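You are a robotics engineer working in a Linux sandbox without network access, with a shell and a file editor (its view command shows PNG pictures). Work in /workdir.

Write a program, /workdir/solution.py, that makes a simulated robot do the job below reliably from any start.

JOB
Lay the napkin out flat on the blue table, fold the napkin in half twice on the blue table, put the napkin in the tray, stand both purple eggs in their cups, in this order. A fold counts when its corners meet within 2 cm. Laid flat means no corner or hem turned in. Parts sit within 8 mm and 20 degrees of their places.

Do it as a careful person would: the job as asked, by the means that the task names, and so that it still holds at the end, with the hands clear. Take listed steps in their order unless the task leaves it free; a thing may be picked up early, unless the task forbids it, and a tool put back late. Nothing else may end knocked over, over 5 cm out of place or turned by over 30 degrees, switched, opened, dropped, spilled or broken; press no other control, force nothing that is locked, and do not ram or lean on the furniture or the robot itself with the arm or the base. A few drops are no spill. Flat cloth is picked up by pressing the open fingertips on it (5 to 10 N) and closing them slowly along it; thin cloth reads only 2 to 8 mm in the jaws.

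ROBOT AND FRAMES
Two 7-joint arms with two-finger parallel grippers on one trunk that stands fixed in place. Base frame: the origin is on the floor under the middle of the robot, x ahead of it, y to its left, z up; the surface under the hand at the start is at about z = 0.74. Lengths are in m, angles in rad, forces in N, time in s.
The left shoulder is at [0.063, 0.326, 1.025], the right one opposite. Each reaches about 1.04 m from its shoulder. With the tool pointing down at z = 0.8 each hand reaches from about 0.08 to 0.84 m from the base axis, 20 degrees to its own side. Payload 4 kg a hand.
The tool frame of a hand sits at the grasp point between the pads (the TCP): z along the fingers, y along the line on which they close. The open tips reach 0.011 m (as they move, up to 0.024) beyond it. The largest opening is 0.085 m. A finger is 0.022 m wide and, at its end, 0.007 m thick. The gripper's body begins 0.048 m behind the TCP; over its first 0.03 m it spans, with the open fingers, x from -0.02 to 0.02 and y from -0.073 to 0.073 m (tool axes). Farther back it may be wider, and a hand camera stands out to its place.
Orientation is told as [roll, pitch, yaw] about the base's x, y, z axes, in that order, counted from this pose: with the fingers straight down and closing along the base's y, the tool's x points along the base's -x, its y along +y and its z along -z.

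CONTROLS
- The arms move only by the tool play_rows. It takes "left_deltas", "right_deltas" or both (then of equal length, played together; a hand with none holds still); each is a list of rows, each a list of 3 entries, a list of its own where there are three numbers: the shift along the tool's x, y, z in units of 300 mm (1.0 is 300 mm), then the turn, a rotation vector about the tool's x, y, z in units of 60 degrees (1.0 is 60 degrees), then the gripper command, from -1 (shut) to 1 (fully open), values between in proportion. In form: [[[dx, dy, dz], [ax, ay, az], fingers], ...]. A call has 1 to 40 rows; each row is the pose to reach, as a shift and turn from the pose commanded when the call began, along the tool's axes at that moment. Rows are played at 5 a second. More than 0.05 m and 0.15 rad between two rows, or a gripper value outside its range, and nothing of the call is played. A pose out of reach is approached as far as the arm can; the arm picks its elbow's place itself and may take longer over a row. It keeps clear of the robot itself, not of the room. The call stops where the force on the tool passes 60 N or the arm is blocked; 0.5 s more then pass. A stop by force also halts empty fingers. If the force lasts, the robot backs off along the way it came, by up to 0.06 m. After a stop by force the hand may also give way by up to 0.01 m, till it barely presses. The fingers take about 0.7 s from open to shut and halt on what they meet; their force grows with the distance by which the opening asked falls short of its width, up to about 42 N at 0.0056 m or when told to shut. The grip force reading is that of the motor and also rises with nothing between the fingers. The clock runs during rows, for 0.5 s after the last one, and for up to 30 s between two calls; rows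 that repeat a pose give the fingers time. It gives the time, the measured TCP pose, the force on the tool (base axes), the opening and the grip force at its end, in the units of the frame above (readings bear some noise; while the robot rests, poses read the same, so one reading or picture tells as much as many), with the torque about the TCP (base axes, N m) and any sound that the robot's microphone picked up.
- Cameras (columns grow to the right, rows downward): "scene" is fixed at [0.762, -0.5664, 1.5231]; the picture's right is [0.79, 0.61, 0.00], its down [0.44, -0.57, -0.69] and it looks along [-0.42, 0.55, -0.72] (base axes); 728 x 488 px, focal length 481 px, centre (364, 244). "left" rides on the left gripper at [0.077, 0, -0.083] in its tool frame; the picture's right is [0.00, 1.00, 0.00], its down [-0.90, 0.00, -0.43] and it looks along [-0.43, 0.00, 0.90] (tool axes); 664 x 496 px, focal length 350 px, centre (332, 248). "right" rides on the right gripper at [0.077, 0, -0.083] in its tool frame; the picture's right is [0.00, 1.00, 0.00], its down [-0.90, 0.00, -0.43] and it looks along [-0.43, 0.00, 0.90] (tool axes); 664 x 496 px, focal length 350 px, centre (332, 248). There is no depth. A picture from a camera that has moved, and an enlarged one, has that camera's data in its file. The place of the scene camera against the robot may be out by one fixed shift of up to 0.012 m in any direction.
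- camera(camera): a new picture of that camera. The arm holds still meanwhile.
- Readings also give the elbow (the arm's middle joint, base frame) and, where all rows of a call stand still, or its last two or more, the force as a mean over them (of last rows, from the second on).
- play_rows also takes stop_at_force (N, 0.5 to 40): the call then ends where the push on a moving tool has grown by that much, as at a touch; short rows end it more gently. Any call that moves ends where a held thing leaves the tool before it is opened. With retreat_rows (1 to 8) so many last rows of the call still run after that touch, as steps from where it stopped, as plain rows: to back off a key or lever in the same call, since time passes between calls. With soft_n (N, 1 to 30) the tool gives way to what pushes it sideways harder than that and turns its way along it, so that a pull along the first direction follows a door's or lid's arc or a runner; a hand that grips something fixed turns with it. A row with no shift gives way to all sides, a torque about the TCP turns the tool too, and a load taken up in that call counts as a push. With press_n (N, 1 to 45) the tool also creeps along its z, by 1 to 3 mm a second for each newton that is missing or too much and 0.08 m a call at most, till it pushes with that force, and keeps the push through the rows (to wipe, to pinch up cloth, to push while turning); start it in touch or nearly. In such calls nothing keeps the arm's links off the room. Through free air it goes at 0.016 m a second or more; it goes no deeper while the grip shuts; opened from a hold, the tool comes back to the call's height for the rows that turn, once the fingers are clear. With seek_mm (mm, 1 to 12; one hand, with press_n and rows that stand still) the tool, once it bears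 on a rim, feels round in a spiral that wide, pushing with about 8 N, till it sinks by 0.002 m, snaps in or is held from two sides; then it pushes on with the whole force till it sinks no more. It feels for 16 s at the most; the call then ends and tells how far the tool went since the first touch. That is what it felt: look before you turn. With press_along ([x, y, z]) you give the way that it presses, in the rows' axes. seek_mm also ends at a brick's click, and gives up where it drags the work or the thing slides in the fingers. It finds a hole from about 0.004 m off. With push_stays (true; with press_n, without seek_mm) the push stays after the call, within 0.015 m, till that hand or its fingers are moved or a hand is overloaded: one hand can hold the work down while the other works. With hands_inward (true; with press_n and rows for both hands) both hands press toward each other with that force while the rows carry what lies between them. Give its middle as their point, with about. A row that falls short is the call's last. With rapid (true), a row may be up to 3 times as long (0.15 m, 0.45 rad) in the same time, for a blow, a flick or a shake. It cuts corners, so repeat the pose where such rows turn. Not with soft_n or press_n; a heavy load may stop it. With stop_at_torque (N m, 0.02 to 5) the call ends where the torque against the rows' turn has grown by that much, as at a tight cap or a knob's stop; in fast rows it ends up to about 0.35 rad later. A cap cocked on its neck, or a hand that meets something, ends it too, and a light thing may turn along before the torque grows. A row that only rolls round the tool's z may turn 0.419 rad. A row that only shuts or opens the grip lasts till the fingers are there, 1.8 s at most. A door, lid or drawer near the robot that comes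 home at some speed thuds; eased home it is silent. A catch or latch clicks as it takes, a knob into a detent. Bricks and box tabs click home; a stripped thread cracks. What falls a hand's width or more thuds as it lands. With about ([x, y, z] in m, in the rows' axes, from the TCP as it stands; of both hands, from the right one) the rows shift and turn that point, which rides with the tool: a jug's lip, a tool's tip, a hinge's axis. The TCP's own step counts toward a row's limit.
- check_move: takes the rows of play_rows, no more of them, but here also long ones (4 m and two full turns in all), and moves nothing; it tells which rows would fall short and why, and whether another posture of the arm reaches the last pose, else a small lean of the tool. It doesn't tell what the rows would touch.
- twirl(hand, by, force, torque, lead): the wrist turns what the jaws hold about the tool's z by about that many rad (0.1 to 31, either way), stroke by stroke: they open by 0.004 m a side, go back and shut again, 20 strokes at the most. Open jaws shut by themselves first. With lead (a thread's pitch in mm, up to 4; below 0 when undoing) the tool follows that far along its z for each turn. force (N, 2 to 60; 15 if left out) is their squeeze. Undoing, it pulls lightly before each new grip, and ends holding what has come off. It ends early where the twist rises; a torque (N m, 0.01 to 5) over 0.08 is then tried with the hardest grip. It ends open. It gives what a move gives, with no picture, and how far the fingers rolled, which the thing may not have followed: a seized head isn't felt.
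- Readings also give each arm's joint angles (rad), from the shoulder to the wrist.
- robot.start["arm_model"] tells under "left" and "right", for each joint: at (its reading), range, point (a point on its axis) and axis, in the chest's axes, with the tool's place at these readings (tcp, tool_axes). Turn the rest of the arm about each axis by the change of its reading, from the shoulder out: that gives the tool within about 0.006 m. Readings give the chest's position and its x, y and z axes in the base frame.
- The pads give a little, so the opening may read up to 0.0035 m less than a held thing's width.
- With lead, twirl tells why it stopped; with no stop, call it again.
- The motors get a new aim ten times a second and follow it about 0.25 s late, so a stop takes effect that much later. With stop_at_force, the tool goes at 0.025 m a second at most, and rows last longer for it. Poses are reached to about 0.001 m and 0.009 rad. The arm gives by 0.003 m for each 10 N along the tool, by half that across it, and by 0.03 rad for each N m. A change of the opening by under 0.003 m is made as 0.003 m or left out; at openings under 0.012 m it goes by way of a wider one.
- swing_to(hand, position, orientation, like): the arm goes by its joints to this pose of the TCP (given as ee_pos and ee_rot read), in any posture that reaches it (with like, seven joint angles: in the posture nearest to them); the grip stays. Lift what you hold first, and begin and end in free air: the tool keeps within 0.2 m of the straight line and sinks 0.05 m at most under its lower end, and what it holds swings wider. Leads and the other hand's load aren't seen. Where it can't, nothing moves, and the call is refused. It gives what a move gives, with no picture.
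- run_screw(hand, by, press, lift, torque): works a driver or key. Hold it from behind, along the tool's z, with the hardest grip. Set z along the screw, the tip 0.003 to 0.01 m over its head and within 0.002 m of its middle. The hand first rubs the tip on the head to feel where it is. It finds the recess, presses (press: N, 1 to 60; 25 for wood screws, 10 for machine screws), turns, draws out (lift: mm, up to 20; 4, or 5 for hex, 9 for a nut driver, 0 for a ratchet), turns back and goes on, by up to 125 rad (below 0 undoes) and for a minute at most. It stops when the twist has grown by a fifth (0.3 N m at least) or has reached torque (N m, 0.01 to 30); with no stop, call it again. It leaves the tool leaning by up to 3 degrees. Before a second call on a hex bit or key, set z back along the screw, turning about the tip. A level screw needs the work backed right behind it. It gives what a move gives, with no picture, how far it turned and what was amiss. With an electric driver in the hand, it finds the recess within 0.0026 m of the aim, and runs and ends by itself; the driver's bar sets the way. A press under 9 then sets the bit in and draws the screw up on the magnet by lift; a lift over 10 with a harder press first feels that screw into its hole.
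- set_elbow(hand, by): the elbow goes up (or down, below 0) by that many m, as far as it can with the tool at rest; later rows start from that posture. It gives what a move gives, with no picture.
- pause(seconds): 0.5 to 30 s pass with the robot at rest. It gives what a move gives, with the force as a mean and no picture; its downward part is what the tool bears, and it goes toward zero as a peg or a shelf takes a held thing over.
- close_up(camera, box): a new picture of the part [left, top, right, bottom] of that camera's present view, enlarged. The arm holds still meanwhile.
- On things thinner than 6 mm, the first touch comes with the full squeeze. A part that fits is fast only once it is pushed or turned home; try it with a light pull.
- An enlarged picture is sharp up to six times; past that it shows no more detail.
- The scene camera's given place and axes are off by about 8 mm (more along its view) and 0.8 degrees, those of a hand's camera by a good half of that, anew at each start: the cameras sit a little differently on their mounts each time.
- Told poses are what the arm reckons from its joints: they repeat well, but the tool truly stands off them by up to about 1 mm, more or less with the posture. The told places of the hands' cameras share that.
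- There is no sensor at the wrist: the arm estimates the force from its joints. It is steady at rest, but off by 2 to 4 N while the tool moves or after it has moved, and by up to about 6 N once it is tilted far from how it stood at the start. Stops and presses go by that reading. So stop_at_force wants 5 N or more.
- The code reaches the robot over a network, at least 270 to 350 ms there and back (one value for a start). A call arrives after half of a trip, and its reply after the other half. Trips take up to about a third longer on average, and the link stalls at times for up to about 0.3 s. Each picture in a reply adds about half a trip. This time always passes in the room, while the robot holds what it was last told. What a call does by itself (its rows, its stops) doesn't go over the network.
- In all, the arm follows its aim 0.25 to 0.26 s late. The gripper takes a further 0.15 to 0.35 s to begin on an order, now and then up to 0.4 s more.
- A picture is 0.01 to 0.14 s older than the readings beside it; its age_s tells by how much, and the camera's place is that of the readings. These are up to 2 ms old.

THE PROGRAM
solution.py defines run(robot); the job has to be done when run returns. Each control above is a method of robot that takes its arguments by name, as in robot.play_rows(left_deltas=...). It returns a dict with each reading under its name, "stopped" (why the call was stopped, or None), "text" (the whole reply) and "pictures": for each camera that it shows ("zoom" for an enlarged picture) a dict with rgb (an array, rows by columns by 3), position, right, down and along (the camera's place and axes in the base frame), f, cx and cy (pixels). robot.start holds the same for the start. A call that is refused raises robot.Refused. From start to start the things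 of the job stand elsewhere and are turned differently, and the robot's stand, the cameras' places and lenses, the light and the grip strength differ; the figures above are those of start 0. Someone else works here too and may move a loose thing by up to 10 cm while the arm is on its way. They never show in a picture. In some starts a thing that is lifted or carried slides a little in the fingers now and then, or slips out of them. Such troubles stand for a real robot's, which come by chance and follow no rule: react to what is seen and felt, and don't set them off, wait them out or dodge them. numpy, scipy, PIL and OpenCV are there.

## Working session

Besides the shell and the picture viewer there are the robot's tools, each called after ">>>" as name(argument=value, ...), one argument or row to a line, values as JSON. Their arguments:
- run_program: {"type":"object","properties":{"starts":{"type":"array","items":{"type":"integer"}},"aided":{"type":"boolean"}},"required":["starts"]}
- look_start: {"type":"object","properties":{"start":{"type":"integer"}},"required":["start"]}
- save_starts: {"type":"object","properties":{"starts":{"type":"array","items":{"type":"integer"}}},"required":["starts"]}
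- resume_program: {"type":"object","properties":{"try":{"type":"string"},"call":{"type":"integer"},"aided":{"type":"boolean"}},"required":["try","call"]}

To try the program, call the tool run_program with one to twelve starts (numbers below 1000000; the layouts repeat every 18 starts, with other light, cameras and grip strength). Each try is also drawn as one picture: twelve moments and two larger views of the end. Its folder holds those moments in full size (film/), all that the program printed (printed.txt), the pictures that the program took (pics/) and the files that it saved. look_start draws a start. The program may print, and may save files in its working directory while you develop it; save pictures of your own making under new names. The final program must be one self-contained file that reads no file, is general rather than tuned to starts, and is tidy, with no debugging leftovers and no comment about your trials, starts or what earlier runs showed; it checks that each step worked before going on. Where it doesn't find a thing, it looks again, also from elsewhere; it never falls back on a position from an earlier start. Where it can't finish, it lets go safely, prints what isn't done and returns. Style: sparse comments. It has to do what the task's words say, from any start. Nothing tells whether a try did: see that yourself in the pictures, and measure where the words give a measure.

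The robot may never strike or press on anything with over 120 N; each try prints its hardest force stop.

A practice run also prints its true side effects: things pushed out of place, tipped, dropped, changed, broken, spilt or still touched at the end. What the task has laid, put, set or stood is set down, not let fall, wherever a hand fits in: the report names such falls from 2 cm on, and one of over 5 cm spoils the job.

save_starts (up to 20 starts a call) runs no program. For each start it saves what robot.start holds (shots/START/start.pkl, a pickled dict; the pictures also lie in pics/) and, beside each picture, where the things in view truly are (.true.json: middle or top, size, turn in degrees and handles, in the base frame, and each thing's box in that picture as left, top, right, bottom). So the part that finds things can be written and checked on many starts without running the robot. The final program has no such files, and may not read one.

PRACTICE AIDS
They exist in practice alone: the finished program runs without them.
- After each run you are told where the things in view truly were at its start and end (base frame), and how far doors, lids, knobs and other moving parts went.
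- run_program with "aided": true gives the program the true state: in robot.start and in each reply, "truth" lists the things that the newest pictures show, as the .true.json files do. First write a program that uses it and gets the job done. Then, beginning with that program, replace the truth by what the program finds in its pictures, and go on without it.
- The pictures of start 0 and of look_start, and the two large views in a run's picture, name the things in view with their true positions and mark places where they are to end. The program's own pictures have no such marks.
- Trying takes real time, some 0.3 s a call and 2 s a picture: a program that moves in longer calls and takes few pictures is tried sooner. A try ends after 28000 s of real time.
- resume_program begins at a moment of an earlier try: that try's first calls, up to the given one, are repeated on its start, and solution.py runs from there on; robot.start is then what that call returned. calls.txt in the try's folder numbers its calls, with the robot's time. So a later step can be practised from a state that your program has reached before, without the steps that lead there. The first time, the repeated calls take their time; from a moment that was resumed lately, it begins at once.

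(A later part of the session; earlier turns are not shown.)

>>> run_program(
  starts=[18,19,20,21,25,27,28,30,31,36,37,39],
  aided=true,
)

```text
start 18: the program ran to its end; ended at 435 s after 161 calls; force stops 0; side effects: none; picture: runs/086_start18/film.png
truly, at the start (base frame, m): napkin middle [0.569, 0.157, 0.756], its own corners [[0.532, 0.148, 0.741], [0.465, 0.186, 0.754], [0.565, 0.277, 0.741], [0.7, 0.075, 0.741]], 31% lying open; blue table top [0.597, 0.298, 0.74], turned 90.0 degrees; breakfast tray top [0.452, -0.18, 0.745], turned -90.0 degrees; purple egg middle [0.382, -0.395, 0.775], turned 90.0 degrees; purple egg middle [0.45, -0.395, 0.775], turned 90.0 degrees; double egg cup middle [0.575, -0.18, 0.76], turned 90.0 degrees; tray middle [0.452, -0.18, 0.75], turned -90.0 degrees; drying stand middle [0.416, -0.395, 0.747], turned 180.0 degrees; green iced cake middle [0.417, 0.5, 0.752], turned -175.0 degrees
truly, at the end (base frame, m): napkin middle [0.46, 0.103, 0.749], its own corners [[0.23, 0.122, 0.742], [0.544, 0.135, 0.741], [0.593, 0.111, 0.763], [0.423, 0.092, 0.743]], 35% lying open; blue table top [0.597, 0.298, 0.74], turned 90.0 degrees; breakfast tray top [0.452, -0.18, 0.745], turned -90.0 degrees; purple egg middle [0.382, -0.395, 0.775], turned 90.0 degrees; purple egg middle [0.45, -0.395, 0.775], turned 90.0 degrees; tray middle [0.452, -0.18, 0.75], turned -90.0 degrees; double egg cup middle [0.575, -0.18, 0.76], turned 90.0 degrees; drying stand middle [0.416, -0.395, 0.747], turned 180.0 degrees
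truly, parts that move: pink cake box right back ear turns from 90 (shut) to 0 (open) degrees: 0 at the start, 0 to 0 on the way, 0 at the end; pink cake box right side turns from 90 (shut) to 0 (open) degrees: 0 at the start, 0 to 0 on the way, 0 at the end; pink cake box right lid wing turns from 90 (shut) to 0 (open) degrees: 0 at the start, 0 to 0 on the way, 0 at the end; pink cake box right front ear turns from 90 (shut) to 0 (open) degrees: -0 at the start, -0 to -0 on the way, -0 at the end

start 19: the program ran to its end; ended at 599 s after 221 calls; force stops 0; side effects: none; picture: runs/086_start19/film.png
truly, at the start (base frame, m): napkin middle [0.592, 0.152, 0.757], its own corners [[0.576, 0.114, 0.741], [0.488, 0.175, 0.751], [0.522, 0.257, 0.741], [0.732, 0.102, 0.741]], 31% lying open; blue table top [0.597, 0.248, 0.74], turned 90.0 degrees; breakfast tray top [0.452, -0.23, 0.745], turned -90.0 degrees; purple egg middle [0.346, -0.41, 0.761], turned 173.0 degrees; purple egg middle [0.666, -0.392, 0.761], turned 59.0 degrees; tray middle [0.452, -0.23, 0.75], turned -90.0 degrees; double egg cup middle [0.575, -0.23, 0.76], turned 90.0 degrees; drying stand middle [0.487, -0.415, 0.747], turned -180.0 degrees
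truly, at the end (base frame, m): napkin middle [0.393, 0.328, 0.743], its own corners [[0.332, 0.427, 0.741], [0.338, 0.417, 0.765], [0.331, 0.428, 0.745], [0.334, 0.428, 0.745]], 25% lying open; blue table top [0.597, 0.248, 0.74], turned 90.0 degrees; breakfast tray top [0.452, -0.23, 0.745], turned -90.0 degrees; purple egg middle [0.346, -0.41, 0.761], turned 173.0 degrees; purple egg middle [0.666, -0.392, 0.761], turned 59.0 degrees; tray middle [0.452, -0.23, 0.75], turned -90.0 degrees; double egg cup middle [0.575, -0.23, 0.76], turned 90.0 degrees; drying stand middle [0.487, -0.415, 0.747], turned -180.0 degrees
truly, parts that move: pink cake box right side turns from 90 (shut) to 0 (open) degrees: 0 at the start, 0 to 0 on the way, 0 at the end; pink cake box right back ear turns from 90 (shut) to 0 (open) degrees: 0 at the start, 0 to 0 on the way, 0 at the end; pink cake box right front ear turns from 90 (shut) to 0 (open) degrees: -0 at the start, -0 to -0 on the way, -0 at the end; pink cake box right lid wing turns from 90 (shut) to 0 (open) degrees: 0 at the start, 0 to 0 on the way, 0 at the end; pink cake box lid turns from 90 (shut) to 0 (open) degrees: -0 at the start, -0 to -0 on the way, -0 at the end; pink cake box lid flap turns from 90 (shut) to 0 (open) degrees: 0 at the start, 0 to 0 on the way, 0 at the end

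start 20: the program ran to its end; ended at 552 s after 201 calls; force stops 0; side effects: none; picture: runs/086_start20/film.png
truly, at the start (base frame, m): napkin middle [0.42, 0.152, 0.759], its own corners [[0.364, 0.134, 0.741], [0.317, 0.146, 0.758], [0.375, 0.243, 0.741], [0.597, 0.137, 0.741]], 29% lying open; blue table top [0.547, 0.248, 0.74], turned 90.0 degrees; breakfast tray top [0.402, -0.23, 0.745], turned -90.0 degrees; purple egg middle [0.417, -0.407, 0.775], turned 88.0 degrees; purple egg middle [0.484, -0.41, 0.775], turned 88.0 degrees; double egg cup middle [0.525, -0.23, 0.76], turned 90.0 degrees; tray middle [0.402, -0.23, 0.75], turned -90.0 degrees; drying stand middle [0.451, -0.408, 0.747], turned 178.0 degrees; green iced cake middle [0.367, 0.45, 0.752], turned -175.0 degrees
truly, at the end (base frame, m): napkin middle [0.384, 0.231, 0.743], its own corners [[0.3, 0.298, 0.741], [0.301, 0.323, 0.752], [0.298, 0.327, 0.741], [0.299, 0.299, 0.745]], 27% lying open; blue table top [0.547, 0.248, 0.74], turned 90.0 degrees; breakfast tray top [0.402, -0.23, 0.745], turned -90.0 degrees; purple egg middle [0.417, -0.407, 0.775], turned 88.0 degrees; purple egg middle [0.484, -0.41, 0.775], turned 88.0 degrees; tray middle [0.402, -0.23, 0.75], turned -90.0 degrees; double egg cup middle [0.525, -0.23, 0.76], turned 90.0 degrees; drying stand middle [0.451, -0.408, 0.747], turned 178.0 degrees
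truly, parts that move: pink cake box right back ear turns from 90 (shut) to 0 (open) degrees: 0 at the start, 0 to 0 on the way, 0 at the end; pink cake box right side turns from 90 (shut) to 0 (open) degrees: 0 at the start, 0 to 0 on the way, 0 at the end; pink cake box right front ear turns from 90 (shut) to 0 (open) degrees: -0 at the start, -0 to -0 on the way, -0 at the end; pink cake box right lid wing turns from 90 (shut) to 0 (open) degrees: 0 at the start, 0 to 0 on the way, 0 at the end; pink cake box back wall turns from 90 (shut) to 0 (open) degrees: -0 at the start, -0 to -0 on the way, -0 at the end; pink cake box front wall turns from 90 (shut) to 0 (open) degrees: -0 at the start, -0 to -0 on the way, -0 at the end; pink cake box wall top turns from 90 (shut) to 0 (open) degrees: -0 at the start, -0 to -0 on the way, -0 at the end; pink cake box lid flap turns from 90 (shut) to 0 (open) degrees: 0 at the start, 0 to 0 on the way, 0 at the end

start 21: the program ran to its end; ended at 480 s after 174 calls; force stops 0; side effects: none; picture: runs/086_start21/film.png
truly, at the start (base frame, m): napkin middle [0.646, 0.212, 0.756], its own corners [[0.609, 0.199, 0.741], [0.552, 0.261, 0.751], [0.631, 0.322, 0.741], [0.769, 0.108, 0.742]], 32% lying open; blue table top [0.697, 0.348, 0.74], turned 90.0 degrees; breakfast tray top [0.552, -0.13, 0.745], turned -90.0 degrees; purple egg middle [0.442, -0.31, 0.761], turned -150.0 degrees; purple egg middle [0.77, -0.295, 0.761], turned 133.0 degrees; green iced cake middle [0.517, 0.55, 0.752], turned -175.0 degrees; drying stand middle [0.587, -0.315, 0.747], turned -180.0 degrees; tray middle [0.552, -0.13, 0.75], turned -90.0 degrees
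truly, at the end (base frame, m): napkin middle [0.481, 0.316, 0.743], its own corners [[0.4, 0.398, 0.743], [0.392, 0.398, 0.75], [0.389, 0.391, 0.749], [0.398, 0.397, 0.741]], 27% lying open; blue table top [0.697, 0.348, 0.74], turned 90.0 degrees; breakfast tray top [0.552, -0.13, 0.745], turned -90.0 degrees; purple egg middle [0.442, -0.31, 0.761], turned -150.0 degrees; purple egg middle [0.77, -0.295, 0.761], turned 133.0 degrees; tray middle [0.552, -0.13, 0.75], turned -90.0 degrees; drying stand middle [0.587, -0.315, 0.747], turned -180.0 degrees; double egg cup middle [0.675, -0.13, 0.76], turned 90.0 degrees
truly, parts that move: pink cake box right back ear turns from 90 (shut) to 0 (open) degrees: 0 at the start, 0 to 0 on the way, 0 at the end; pink cake box right side turns from 90 (shut) to 0 (open) degrees: 0 at the start, 0 to 0 on the way, 0 at the end; pink cake box right lid wing turns from 90 (shut) to 0 (open) degrees: 0 at the start, 0 to 0 on the way, 0 at the end; pink cake box right front ear turns from 90 (shut) to 0 (open) degrees: -0 at the start, -0 to -0 on the way, -0 at the end; pink cake box back wall turns from 90 (shut) to 0 (open) degrees: -0 at the start, -0 to -0 on the way, -0 at the end; pink cake box lid turns from 90 (shut) to 0 (open) degrees: -0 at the start, -0 to -0 on the way, -0 at the end; pink cake box front wall turns from 90 (shut) to 0 (open) degrees: -0 at the start, -0 to -0 on the way, -0 at the end; pink cake box lid flap turns from 90 (shut) to 0 (open) degrees: 0 at the start, 0 to 0 on the way, 0 at the end

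start 25: the program ran to its end; ended at 555 s after 201 calls; force stops 0; side effects: none; picture: runs/086_start25/film.png
truly, at the start (base frame, m): napkin middle [0.612, 0.094, 0.756], its own corners [[0.587, 0.067, 0.741], [0.505, 0.114, 0.745], [0.572, 0.199, 0.743], [0.76, 0.044, 0.741]], 32% lying open; blue table top [0.647, 0.248, 0.74], turned 90.0 degrees; breakfast tray top [0.502, -0.23, 0.745], turned -90.0 degrees; purple egg middle [0.47, -0.421, 0.761], turned -141.0 degrees; purple egg middle [0.656, -0.428, 0.775], turned 85.0 degrees; tray middle [0.502, -0.23, 0.75], turned -90.0 degrees; double egg cup middle [0.625, -0.23, 0.76], turned 90.0 degrees; drying stand middle [0.622, -0.425, 0.747], turned 175.0 degrees; green iced cake middle [0.467, 0.45, 0.752], turned -175.0 degrees
truly, at the end (base frame, m): napkin middle [0.429, 0.207, 0.742], its own corners [[0.349, 0.293, 0.742], [0.347, 0.289, 0.741], [0.336, 0.284, 0.75], [0.337, 0.287, 0.741]], 28% lying open; blue table top [0.647, 0.248, 0.74], turned 90.0 degrees; breakfast tray top [0.502, -0.23, 0.745], turned -90.0 degrees; purple egg middle [0.47, -0.421, 0.761], turned -141.0 degrees; purple egg middle [0.656, -0.428, 0.775], turned 85.0 degrees; tray middle [0.502, -0.23, 0.75], turned -90.0 degrees; double egg cup middle [0.625, -0.23, 0.76], turned 90.0 degrees; drying stand middle [0.622, -0.425, 0.747], turned 175.0 degrees
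truly, parts that move: pink cake box right front ear turns from 90 (shut) to 0 (open) degrees: -0 at the start, -0 to -0 on the way, -0 at the end; pink cake box right side turns from 90 (shut) to 0 (open) degrees: 0 at the start, 0 to 0 on the way, 0 at the end; pink cake box right back ear turns from 90 (shut) to 0 (open) degrees: 0 at the start, 0 to 0 on the way, 0 at the end; pink cake box right lid wing turns from 90 (shut) to 0 (open) degrees: 0 at the start, 0 to 0 on the way, 0 at the end; pink cake box back wall turns from 90 (shut) to 0 (open) degrees: -0 at the start, -0 to -0 on the way, -0 at the end; pink cake box lid turns from 90 (shut) to 0 (open) degrees: -0 at the start, -0 to -0 on the way, -0 at the end; pink cake box front wall turns from 90 (shut) to 0 (open) degrees: -0 at the start, -0 to -0 on the way, -0 at the end; pink cake box lid flap turns from 90 (shut) to 0 (open) degrees: 0 at the start, 0 to 0 on the way, 0 at the end

start 27: the program ran to its end; ended at 342 s after 123 calls; force stops 0; side effects: none; picture: runs/086_start27/film.png
truly, at the start (base frame, m): napkin middle [0.484, 0.236, 0.755], its own corners [[0.448, 0.221, 0.741], [0.393, 0.289, 0.745], [0.506, 0.329, 0.741], [0.594, 0.114, 0.741]], 32% lying open; blue table top [0.547, 0.398, 0.74], turned 90.0 degrees; breakfast tray top [0.402, -0.08, 0.745], turned -90.0 degrees; purple egg middle [0.264, -0.277, 0.761], turned 26.0 degrees; purple egg middle [0.595, -0.292, 0.761], turned 42.0 degrees; double egg cup middle [0.525, -0.08, 0.76], turned 90.0 degrees; tray middle [0.402, -0.08, 0.75], turned -90.0 degrees; green iced cake middle [0.367, 0.6, 0.752], turned -175.0 degrees; drying stand middle [0.437, -0.265, 0.747], turned -180.0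 degrees; pink cake box right back ear middle [0.488, 0.692, 0.741], turned to 0.0 degrees (shut 90.0, open 0.0); pink cake box right lid wing middle [0.574, 0.702, 0.741], turned to 0.0 degrees (shut 90.0, open 0.0); pink cake box right side middle [0.4, 0.692, 0.741], turned to 0.0 degrees (shut 90.0, open 0.0); pink cake box right front ear middle [0.31, 0.692, 0.741], turned to -0.0 degrees (shut 90.0, open 0.0); pink cake box lid middle [0.572, 0.8, 0.741], turned to -0.0 degrees (shut 90.0, open 0.0); pink cake box back wall middle [0.489, 0.8, 0.741], turned to -0.0 degrees (shut 90.0, open 0.0); pink cake box lid flap middle [0.65, 0.8, 0.741], turned to 0.0 degrees (shut 90.0, open 0.0)
truly, at the end (base frame, m): napkin middle [0.425, 0.286, 0.748], its own corners [[0.447, 0.238, 0.741], [0.428, 0.162, 0.741], [0.544, 0.221, 0.786], [0.317, 0.424, 0.757]], 42% lying open; blue table top [0.547, 0.398, 0.74], turned 90.0 degrees; breakfast tray top [0.402, -0.08, 0.745], turned -90.0 degrees; purple egg middle [0.264, -0.277, 0.761], turned 26.0 degrees; purple egg middle [0.595, -0.292, 0.761], turned 42.0 degrees; tray middle [0.402, -0.08, 0.75], turned -90.0 degrees; double egg cup middle [0.525, -0.08, 0.76], turned 90.0 degrees; drying stand middle [0.437, -0.265, 0.747], turned -180.0 degrees
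truly, parts that move: pink cake box right back ear turns from 90 (shut) to 0 (open) degrees: 0 at the start, 0 to 0 on the way, 0 at the end; pink cake box right lid wing turns from 90 (shut) to 0 (open) degrees: 0 at the start, 0 to 0 on the way, 0 at the end; pink cake box right side turns from 90 (shut) to 0 (open) degrees: 0 at the start, 0 to 0 on the way, 0 at the end; pink cake box right front ear turns from 90 (shut) to 0 (open) degrees: -0 at the start, -0 to -0 on the way, -0 at the end; pink cake box lid turns from 90 (shut) to 0 (open) degrees: -0 at the start, -0 to -0 on the way, -0 at the end; pink cake box back wall turns from 90 (shut) to 0 (open) degrees: -0 at the start, -0 to -0 on the way, -0 at the end; pink cake box lid flap turns from 90 (shut) to 0 (open) degrees: 0 at the start, 0 to 0 on the way, 0 at the end; pink cake box front wall turns from 90 (shut) to 0 (open) degrees: -0 at the start, -0 to -0 on the way, -0 at the end

start 28: the program ran to its end; ended at 588 s after 215 calls; force stops 0; side effects: none; picture: runs/086_start28/film.png
truly, at the start (base frame, m): napkin middle [0.544, 0.262, 0.756], its own corners [[0.505, 0.252, 0.741], [0.444, 0.294, 0.748], [0.549, 0.363, 0.741], [0.69, 0.18, 0.743]], 33% lying open; blue table top [0.547, 0.348, 0.74], turned 90.0 degrees; breakfast tray top [0.402, -0.13, 0.745], turned -90.0 degrees; purple egg middle [0.353, -0.31, 0.775], turned 70.0 degrees; purple egg middle [0.65, -0.268, 0.761], turned 25.0 degrees; double egg cup middle [0.525, -0.13, 0.76], turned 90.0 degrees; tray middle [0.402, -0.13, 0.75], turned -90.0 degrees; drying stand middle [0.384, -0.322, 0.747], turned 160.0 degrees; green iced cake middle [0.367, 0.55, 0.752], turned -175.0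 degrees
truly, at the end (base frame, m): napkin middle [0.376, 0.317, 0.743], its own corners [[0.288, 0.397, 0.743], [0.289, 0.397, 0.741], [0.287, 0.391, 0.75], [0.288, 0.393, 0.751]], 26% lying open; blue table top [0.547, 0.348, 0.74], turned 90.0 degrees; breakfast tray top [0.402, -0.13, 0.745], turned -90.0 degrees; purple egg middle [0.353, -0.31, 0.775], turned 70.0 degrees; purple egg middle [0.65, -0.268, 0.761], turned 25.0 degrees; tray middle [0.402, -0.13, 0.75], turned -90.0 degrees; double egg cup middle [0.525, -0.13, 0.76], turned 90.0 degrees; drying stand middle [0.384, -0.322, 0.747], turned 160.0 degrees
truly, parts that move: pink cake box right back ear turns from 90 (shut) to 0 (open) degrees: 0 at the start, 0 to 0 on the way, 0 at the end; pink cake box right lid wing turns from 90 (shut) to 0 (open) degrees: 0 at the start, 0 to 0 on the way, 0 at the end; pink cake box right side turns from 90 (shut) to 0 (open) degrees: 0 at the start, 0 to 0 on the way, 0 at the end; pink cake box right front ear turns from 90 (shut) to 0 (open) degrees: -0 at the start, -0 to -0 on the way, -0 at the end; pink cake box lid turns from 90 (shut) to 0 (open) degrees: -0 at the start, -0 to -0 on the way, -0 at the end; pink cake box back wall turns from 90 (shut) to 0 (open) degrees: -0 at the start, -0 to -0 on the way, -0 at the end; pink cake box lid flap turns from 90 (shut) to 0 (open) degrees: 0 at the start, 0 to 0 on the way, 0 at the end; pink cake box front wall turns from 90 (shut) to 0 (open) degrees: -0 at the start, -0 to -0 on the way, -0 at the end

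start 30: the program ran to its end; ended at 462 s after 158 calls; force stops 0; side effects: none; picture: runs/086_start30/film.png
truly, at the start (base frame, m): napkin middle [0.517, 0.199, 0.758], its own corners [[0.492, 0.151, 0.741], [0.405, 0.19, 0.751], [0.485, 0.29, 0.74], [0.679, 0.183, 0.741]], 30% lying open; blue table top [0.547, 0.298, 0.74], turned 90.0 degrees; breakfast tray top [0.402, -0.18, 0.745], turned -90.0 degrees; purple egg middle [0.627, -0.377, 0.761], turned 65.0 degrees; purple egg middle [0.32, -0.406, 0.761], turned -14.0 degrees; double egg cup middle [0.525, -0.18, 0.76], turned 90.0 degrees; tray middle [0.402, -0.18, 0.75], turned -90.0 degrees; drying stand middle [0.437, -0.365, 0.747], turned -180.0 degrees; green iced cake middle [0.367, 0.5, 0.752], turned -175.0 degrees; pink cake box right back ear middle [0.488, 0.592, 0.741], turned to 0.0 degrees (shut 90.0, open 0.0); pink cake box right side middle [0.4, 0.592, 0.741], turned to 0.0 degrees (shut 90.0, open 0.0); pink cake box right lid wing middle [0.574, 0.602, 0.741], turned to 0.0 degrees (shut 90.0, open 0.0)
truly, at the end (base frame, m): napkin middle [0.403, 0.172, 0.745], its own corners [[0.323, 0.333, 0.761], [0.339, 0.005, 0.745], [0.363, 0.08, 0.741], [0.331, 0.33, 0.747]], 45% lying open; blue table top [0.547, 0.298, 0.74], turned 90.0 degrees; breakfast tray top [0.402, -0.18, 0.745], turned -90.0 degrees; purple egg middle [0.627, -0.377, 0.761], turned 65.0 degrees; purple egg middle [0.32, -0.406, 0.761], turned -14.0 degrees; tray middle [0.402, -0.18, 0.75], turned -90.0 degrees; double egg cup middle [0.525, -0.18, 0.76], turned 90.0 degrees; drying stand middle [0.437, -0.365, 0.747], turned -180.0 degrees
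truly, parts that move: pink cake box right back ear turns from 90 (shut) to 0 (open) degrees: 0 at the start, 0 to 0 on the way, 0 at the end; pink cake box right side turns from 90 (shut) to 0 (open) degrees: 0 at the start, 0 to 0 on the way, 0 at the end; pink cake box right lid wing turns from 90 (shut) to 0 (open) degrees: 0 at the start, 0 to 0 on the way, 0 at the end; pink cake box right front ear turns from 90 (shut) to 0 (open) degrees: -0 at the start, -0 to -0 on the way, -0 at the end; pink cake box lid turns from 90 (shut) to 0 (open) degrees: -0 at the start, -0 to -0 on the way, -0 at the end; pink cake box lid flap turns from 90 (shut) to 0 (open) degrees: 0 at the start, 0 to 0 on the way, 0 at the end; pink cake box inner wall turns from 90 (shut) to 0 (open) degrees: 0 at the start, 0 to 0 on the way, 0 at the end

start 31: the program ran to its end; ended at 466 s after 166 calls; force stops 0; side effects: none; picture: runs/086_start31/film.png
truly, at the start (base frame, m): napkin middle [0.632, 0.196, 0.759], its own corners [[0.617, 0.163, 0.74], [0.539, 0.171, 0.757], [0.574, 0.299, 0.741], [0.742, 0.216, 0.741]], 29% lying open; blue table top [0.647, 0.298, 0.74], turned 90.0 degrees; breakfast tray top [0.502, -0.18, 0.745], turned -90.0 degrees; purple egg middle [0.402, -0.371, 0.761], turned -127.0 degrees; purple egg middle [0.586, -0.405, 0.775], turned 89.0 degrees; tray middle [0.502, -0.18, 0.75], turned -90.0 degrees; double egg cup middle [0.625, -0.18, 0.76], turned 90.0 degrees; drying stand middle [0.552, -0.405, 0.747], turned 179.0 degrees; green iced cake middle [0.467, 0.5, 0.752], turned -175.0 degrees
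truly, at the end (base frame, m): napkin middle [0.453, 0.128, 0.748], its own corners [[0.641, 0.207, 0.741], [0.354, 0.308, 0.741], [0.39, 0.142, 0.748], [0.521, 0.053, 0.762]], 49% lying open; blue table top [0.647, 0.298, 0.74], turned 90.0 degrees; breakfast tray top [0.502, -0.18, 0.745], turned -90.0 degrees; purple egg middle [0.402, -0.371, 0.761], turned -127.0 degrees; purple egg middle [0.586, -0.405, 0.775], turned 89.0 degrees; tray middle [0.502, -0.18, 0.75], turned -90.0 degrees; double egg cup middle [0.625, -0.18, 0.76], turned 90.0 degrees; drying stand middle [0.552, -0.405, 0.747], turned 179.0 degrees
truly, parts that move: pink cake box right side turns from 90 (shut) to 0 (open) degrees: 0 at the start, 0 to 0 on the way, 0 at the end; pink cake box right back ear turns from 90 (shut) to 0 (open) degrees: 0 at the start, 0 to 0 on the way, 0 at the end; pink cake box right front ear turns from 90 (shut) to 0 (open) degrees: -0 at the start, -0 to -0 on the way, -0 at the end; pink cake box right lid wing turns from 90 (shut) to 0 (open) degrees: 0 at the start, 0 to 0 on the way, 0 at the end; pink cake box front wall turns from 90 (shut) to 0 (open) degrees: -0 at the start, -0 to -0 on the way, -0 at the end; pink cake box wall top turns from 90 (shut) to 0 (open) degrees: -0 at the start, -0 to -0 on the way, -0 at the end; pink cake box inner wall turns from 90 (shut) to 0 (open) degrees: 0 at the start, 0 to 0 on the way, 0 at the end

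start 36: the program ran to its end; ended at 539 s after 191 calls; force stops 0; side effects: none; picture: runs/086_start36/film.png
truly, at the start (base frame, m): napkin middle [0.569, 0.157, 0.756], its own corners [[0.532, 0.149, 0.741], [0.465, 0.186, 0.754], [0.565, 0.277, 0.741], [0.7, 0.075, 0.741]], 31% lying open; blue table top [0.597, 0.298, 0.74], turned 90.0 degrees; breakfast tray top [0.452, -0.18, 0.745], turned -90.0 degrees; purple egg middle [0.382, -0.395, 0.775], turned 90.0 degrees; purple egg middle [0.45, -0.395, 0.775], turned 90.0 degrees; double egg cup middle [0.575, -0.18, 0.76], turned 90.0 degrees; tray middle [0.452, -0.18, 0.75], turned -90.0 degrees; drying stand middle [0.416, -0.395, 0.747], turned 180.0 degrees; green iced cake middle [0.417, 0.5, 0.752], turned -175.0 degrees
truly, at the end (base frame, m): napkin middle [0.381, 0.27, 0.743], its own corners [[0.293, 0.348, 0.741], [0.295, 0.348, 0.742], [0.298, 0.361, 0.744], [0.301, 0.357, 0.752]], 26% lying open; blue table top [0.597, 0.298, 0.74], turned 90.0 degrees; breakfast tray top [0.452, -0.18, 0.745], turned -90.0 degrees; purple egg middle [0.382, -0.395, 0.775], turned 90.0 degrees; purple egg middle [0.45, -0.395, 0.775], turned 90.0 degrees; tray middle [0.452, -0.18, 0.75], turned -90.0 degrees; double egg cup middle [0.575, -0.18, 0.76], turned 90.0 degrees; drying stand middle [0.416, -0.395, 0.747], turned 180.0 degrees
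truly, parts that move: pink cake box right side turns from 90 (shut) to 0 (open) degrees: 0 at the start, 0 to 0 on the way, 0 at the end; pink cake box right back ear turns from 90 (shut) to 0 (open) degrees: 0 at the start, 0 to 0 on the way, 0 at the end; pink cake box right lid wing turns from 90 (shut) to 0 (open) degrees: 0 at the start, 0 to 0 on the way, 0 at the end; pink cake box right front ear turns from 90 (shut) to 0 (open) degrees: -0 at the start, -0 to -0 on the way, -0 at the end; pink cake box back wall turns from 90 (shut) to 0 (open) degrees: -0 at the start, -0 to -0 on the way, -0 at the end; pink cake box lid turns from 90 (shut) to 0 (open) degrees: -0 at the start, -0 to -0 on the way, -0 at the end; pink cake box lid flap turns from 90 (shut) to 0 (open) degrees: 0 at the start, 0 to 0 on the way, 0 at the end; pink cake box left side turns from 90 (shut) to 0 (open) degrees: 0 at the start, 0 to 0 on the way, 0 at the end

start 37: the program ran to its end; ended at 587 s after 217 calls; force stops 0; side effects: none; picture: runs/086_start37/film.png
truly, at the start (base frame, m): napkin middle [0.592, 0.152, 0.757], its own corners [[0.576, 0.114, 0.741], [0.488, 0.175, 0.751], [0.522, 0.257, 0.741], [0.732, 0.102, 0.741]], 31% lying open; blue table top [0.597, 0.248, 0.74], turned 90.0 degrees; breakfast tray top [0.452, -0.23, 0.745], turned -90.0 degrees; purple egg middle [0.346, -0.41, 0.761], turned 173.0 degrees; purple egg middle [0.666, -0.392, 0.761], turned 59.0 degrees; drying stand middle [0.487, -0.415, 0.747], turned -180.0 degrees; green iced cake middle [0.417, 0.45, 0.752], turned -175.0 degrees
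truly, at the end (base frame, m): napkin middle [0.374, 0.223, 0.743], its own corners [[0.287, 0.309, 0.749], [0.287, 0.294, 0.754], [0.294, 0.308, 0.741], [0.295, 0.306, 0.743]], 27% lying open; blue table top [0.597, 0.248, 0.74], turned 90.0 degrees; breakfast tray top [0.452, -0.23, 0.745], turned -90.0 degrees; purple egg middle [0.346, -0.41, 0.761], turned 173.0 degrees; purple egg middle [0.666, -0.392, 0.761], turned 59.0 degrees; tray middle [0.452, -0.23, 0.75], turned -90.0 degrees; double egg cup middle [0.575, -0.23, 0.76], turned 90.0 degrees; drying stand middle [0.487, -0.415, 0.747], turned -180.0 degrees
truly, parts that move: pink cake box right side turns from 90 (shut) to 0 (open) degrees: 0 at the start, 0 to 0 on the way, 0 at the end; pink cake box right back ear turns from 90 (shut) to 0 (open) degrees: 0 at the start, 0 to 0 on the way, 0 at the end; pink cake box right front ear turns from 90 (shut) to 0 (open) degrees: -0 at the start, -0 to -0 on the way, -0 at the end; pink cake box right lid wing turns from 90 (shut) to 0 (open) degrees: 0 at the start, 0 to 0 on the way, 0 at the end; pink cake box back wall turns from 90 (shut) to 0 (open) degrees: -0 at the start, -0 to -0 on the way, -0 at the end; pink cake box lid turns from 90 (shut) to 0 (open) degrees: -0 at the start, -0 to -0 on the way, -0 at the end; pink cake box front wall turns from 90 (shut) to 0 (open) degrees: -0 at the start, -0 to -0 on the way, -0 at the end; pink cake box lid flap turns from 90 (shut) to 0 (open) degrees: 0 at the start, 0 to 0 on the way, 0 at the end

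start 39: the program ran to its end; ended at 504 s after 187 calls; force stops 0; side effects: none; picture: runs/086_start39/film.png
truly, at the start (base frame, m): napkin middle [0.646, 0.212, 0.756], its own corners [[0.609, 0.199, 0.741], [0.552, 0.261, 0.751], [0.631, 0.321, 0.741], [0.769, 0.108, 0.742]], 32% lying open; blue table top [0.697, 0.348, 0.74], turned 90.0 degrees; breakfast tray top [0.552, -0.13, 0.745], turned -90.0 degrees; purple egg middle [0.442, -0.31, 0.761], turned -150.0 degrees; purple egg middle [0.77, -0.296, 0.761], turned 133.0 degrees
truly, at the end (base frame, m): napkin middle [0.476, 0.322, 0.743], its own corners [[0.398, 0.405, 0.756], [0.396, 0.404, 0.755], [0.392, 0.405, 0.743], [0.393, 0.411, 0.744]], 26% lying open; blue table top [0.697, 0.348, 0.74], turned 90.0 degrees; breakfast tray top [0.552, -0.13, 0.745], turned -90.0 degrees; purple egg middle [0.442, -0.31, 0.761], turned -150.0 degrees; purple egg middle [0.77, -0.296, 0.761], turned 133.0 degrees; tray middle [0.552, -0.13, 0.75], turned -90.0 degrees; drying stand middle [0.587, -0.315, 0.747], turned -180.0 degrees; double egg cup middle [0.675, -0.13, 0.76], turned 90.0 degrees
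truly, parts that move: pink cake box right back ear turns from 90 (shut) to 0 (open) degrees: 0 at the start, 0 to 0 on the way, 0 at the end; pink cake box right side turns from 90 (shut) to 0 (open) degrees: 0 at the start, 0 to 0 on the way, 0 at the end; pink cake box right lid wing turns from 90 (shut) to 0 (open) degrees: 0 at the start, 0 to 0 on the way, 0 at the end; pink cake box right front ear turns from 90 (shut) to 0 (open) degrees: -0 at the start, -0 to -0 on the way, -0 at the end; pink cake box lid turns from 90 (shut) to 0 (open) degrees: -0 at the start, -0 to -0 on the way, -0 at the end; pink cake box lid flap turns from 90 (shut) to 0 (open) degrees: 0 at the start, 0 to 0 on the way, 0 at the end
```

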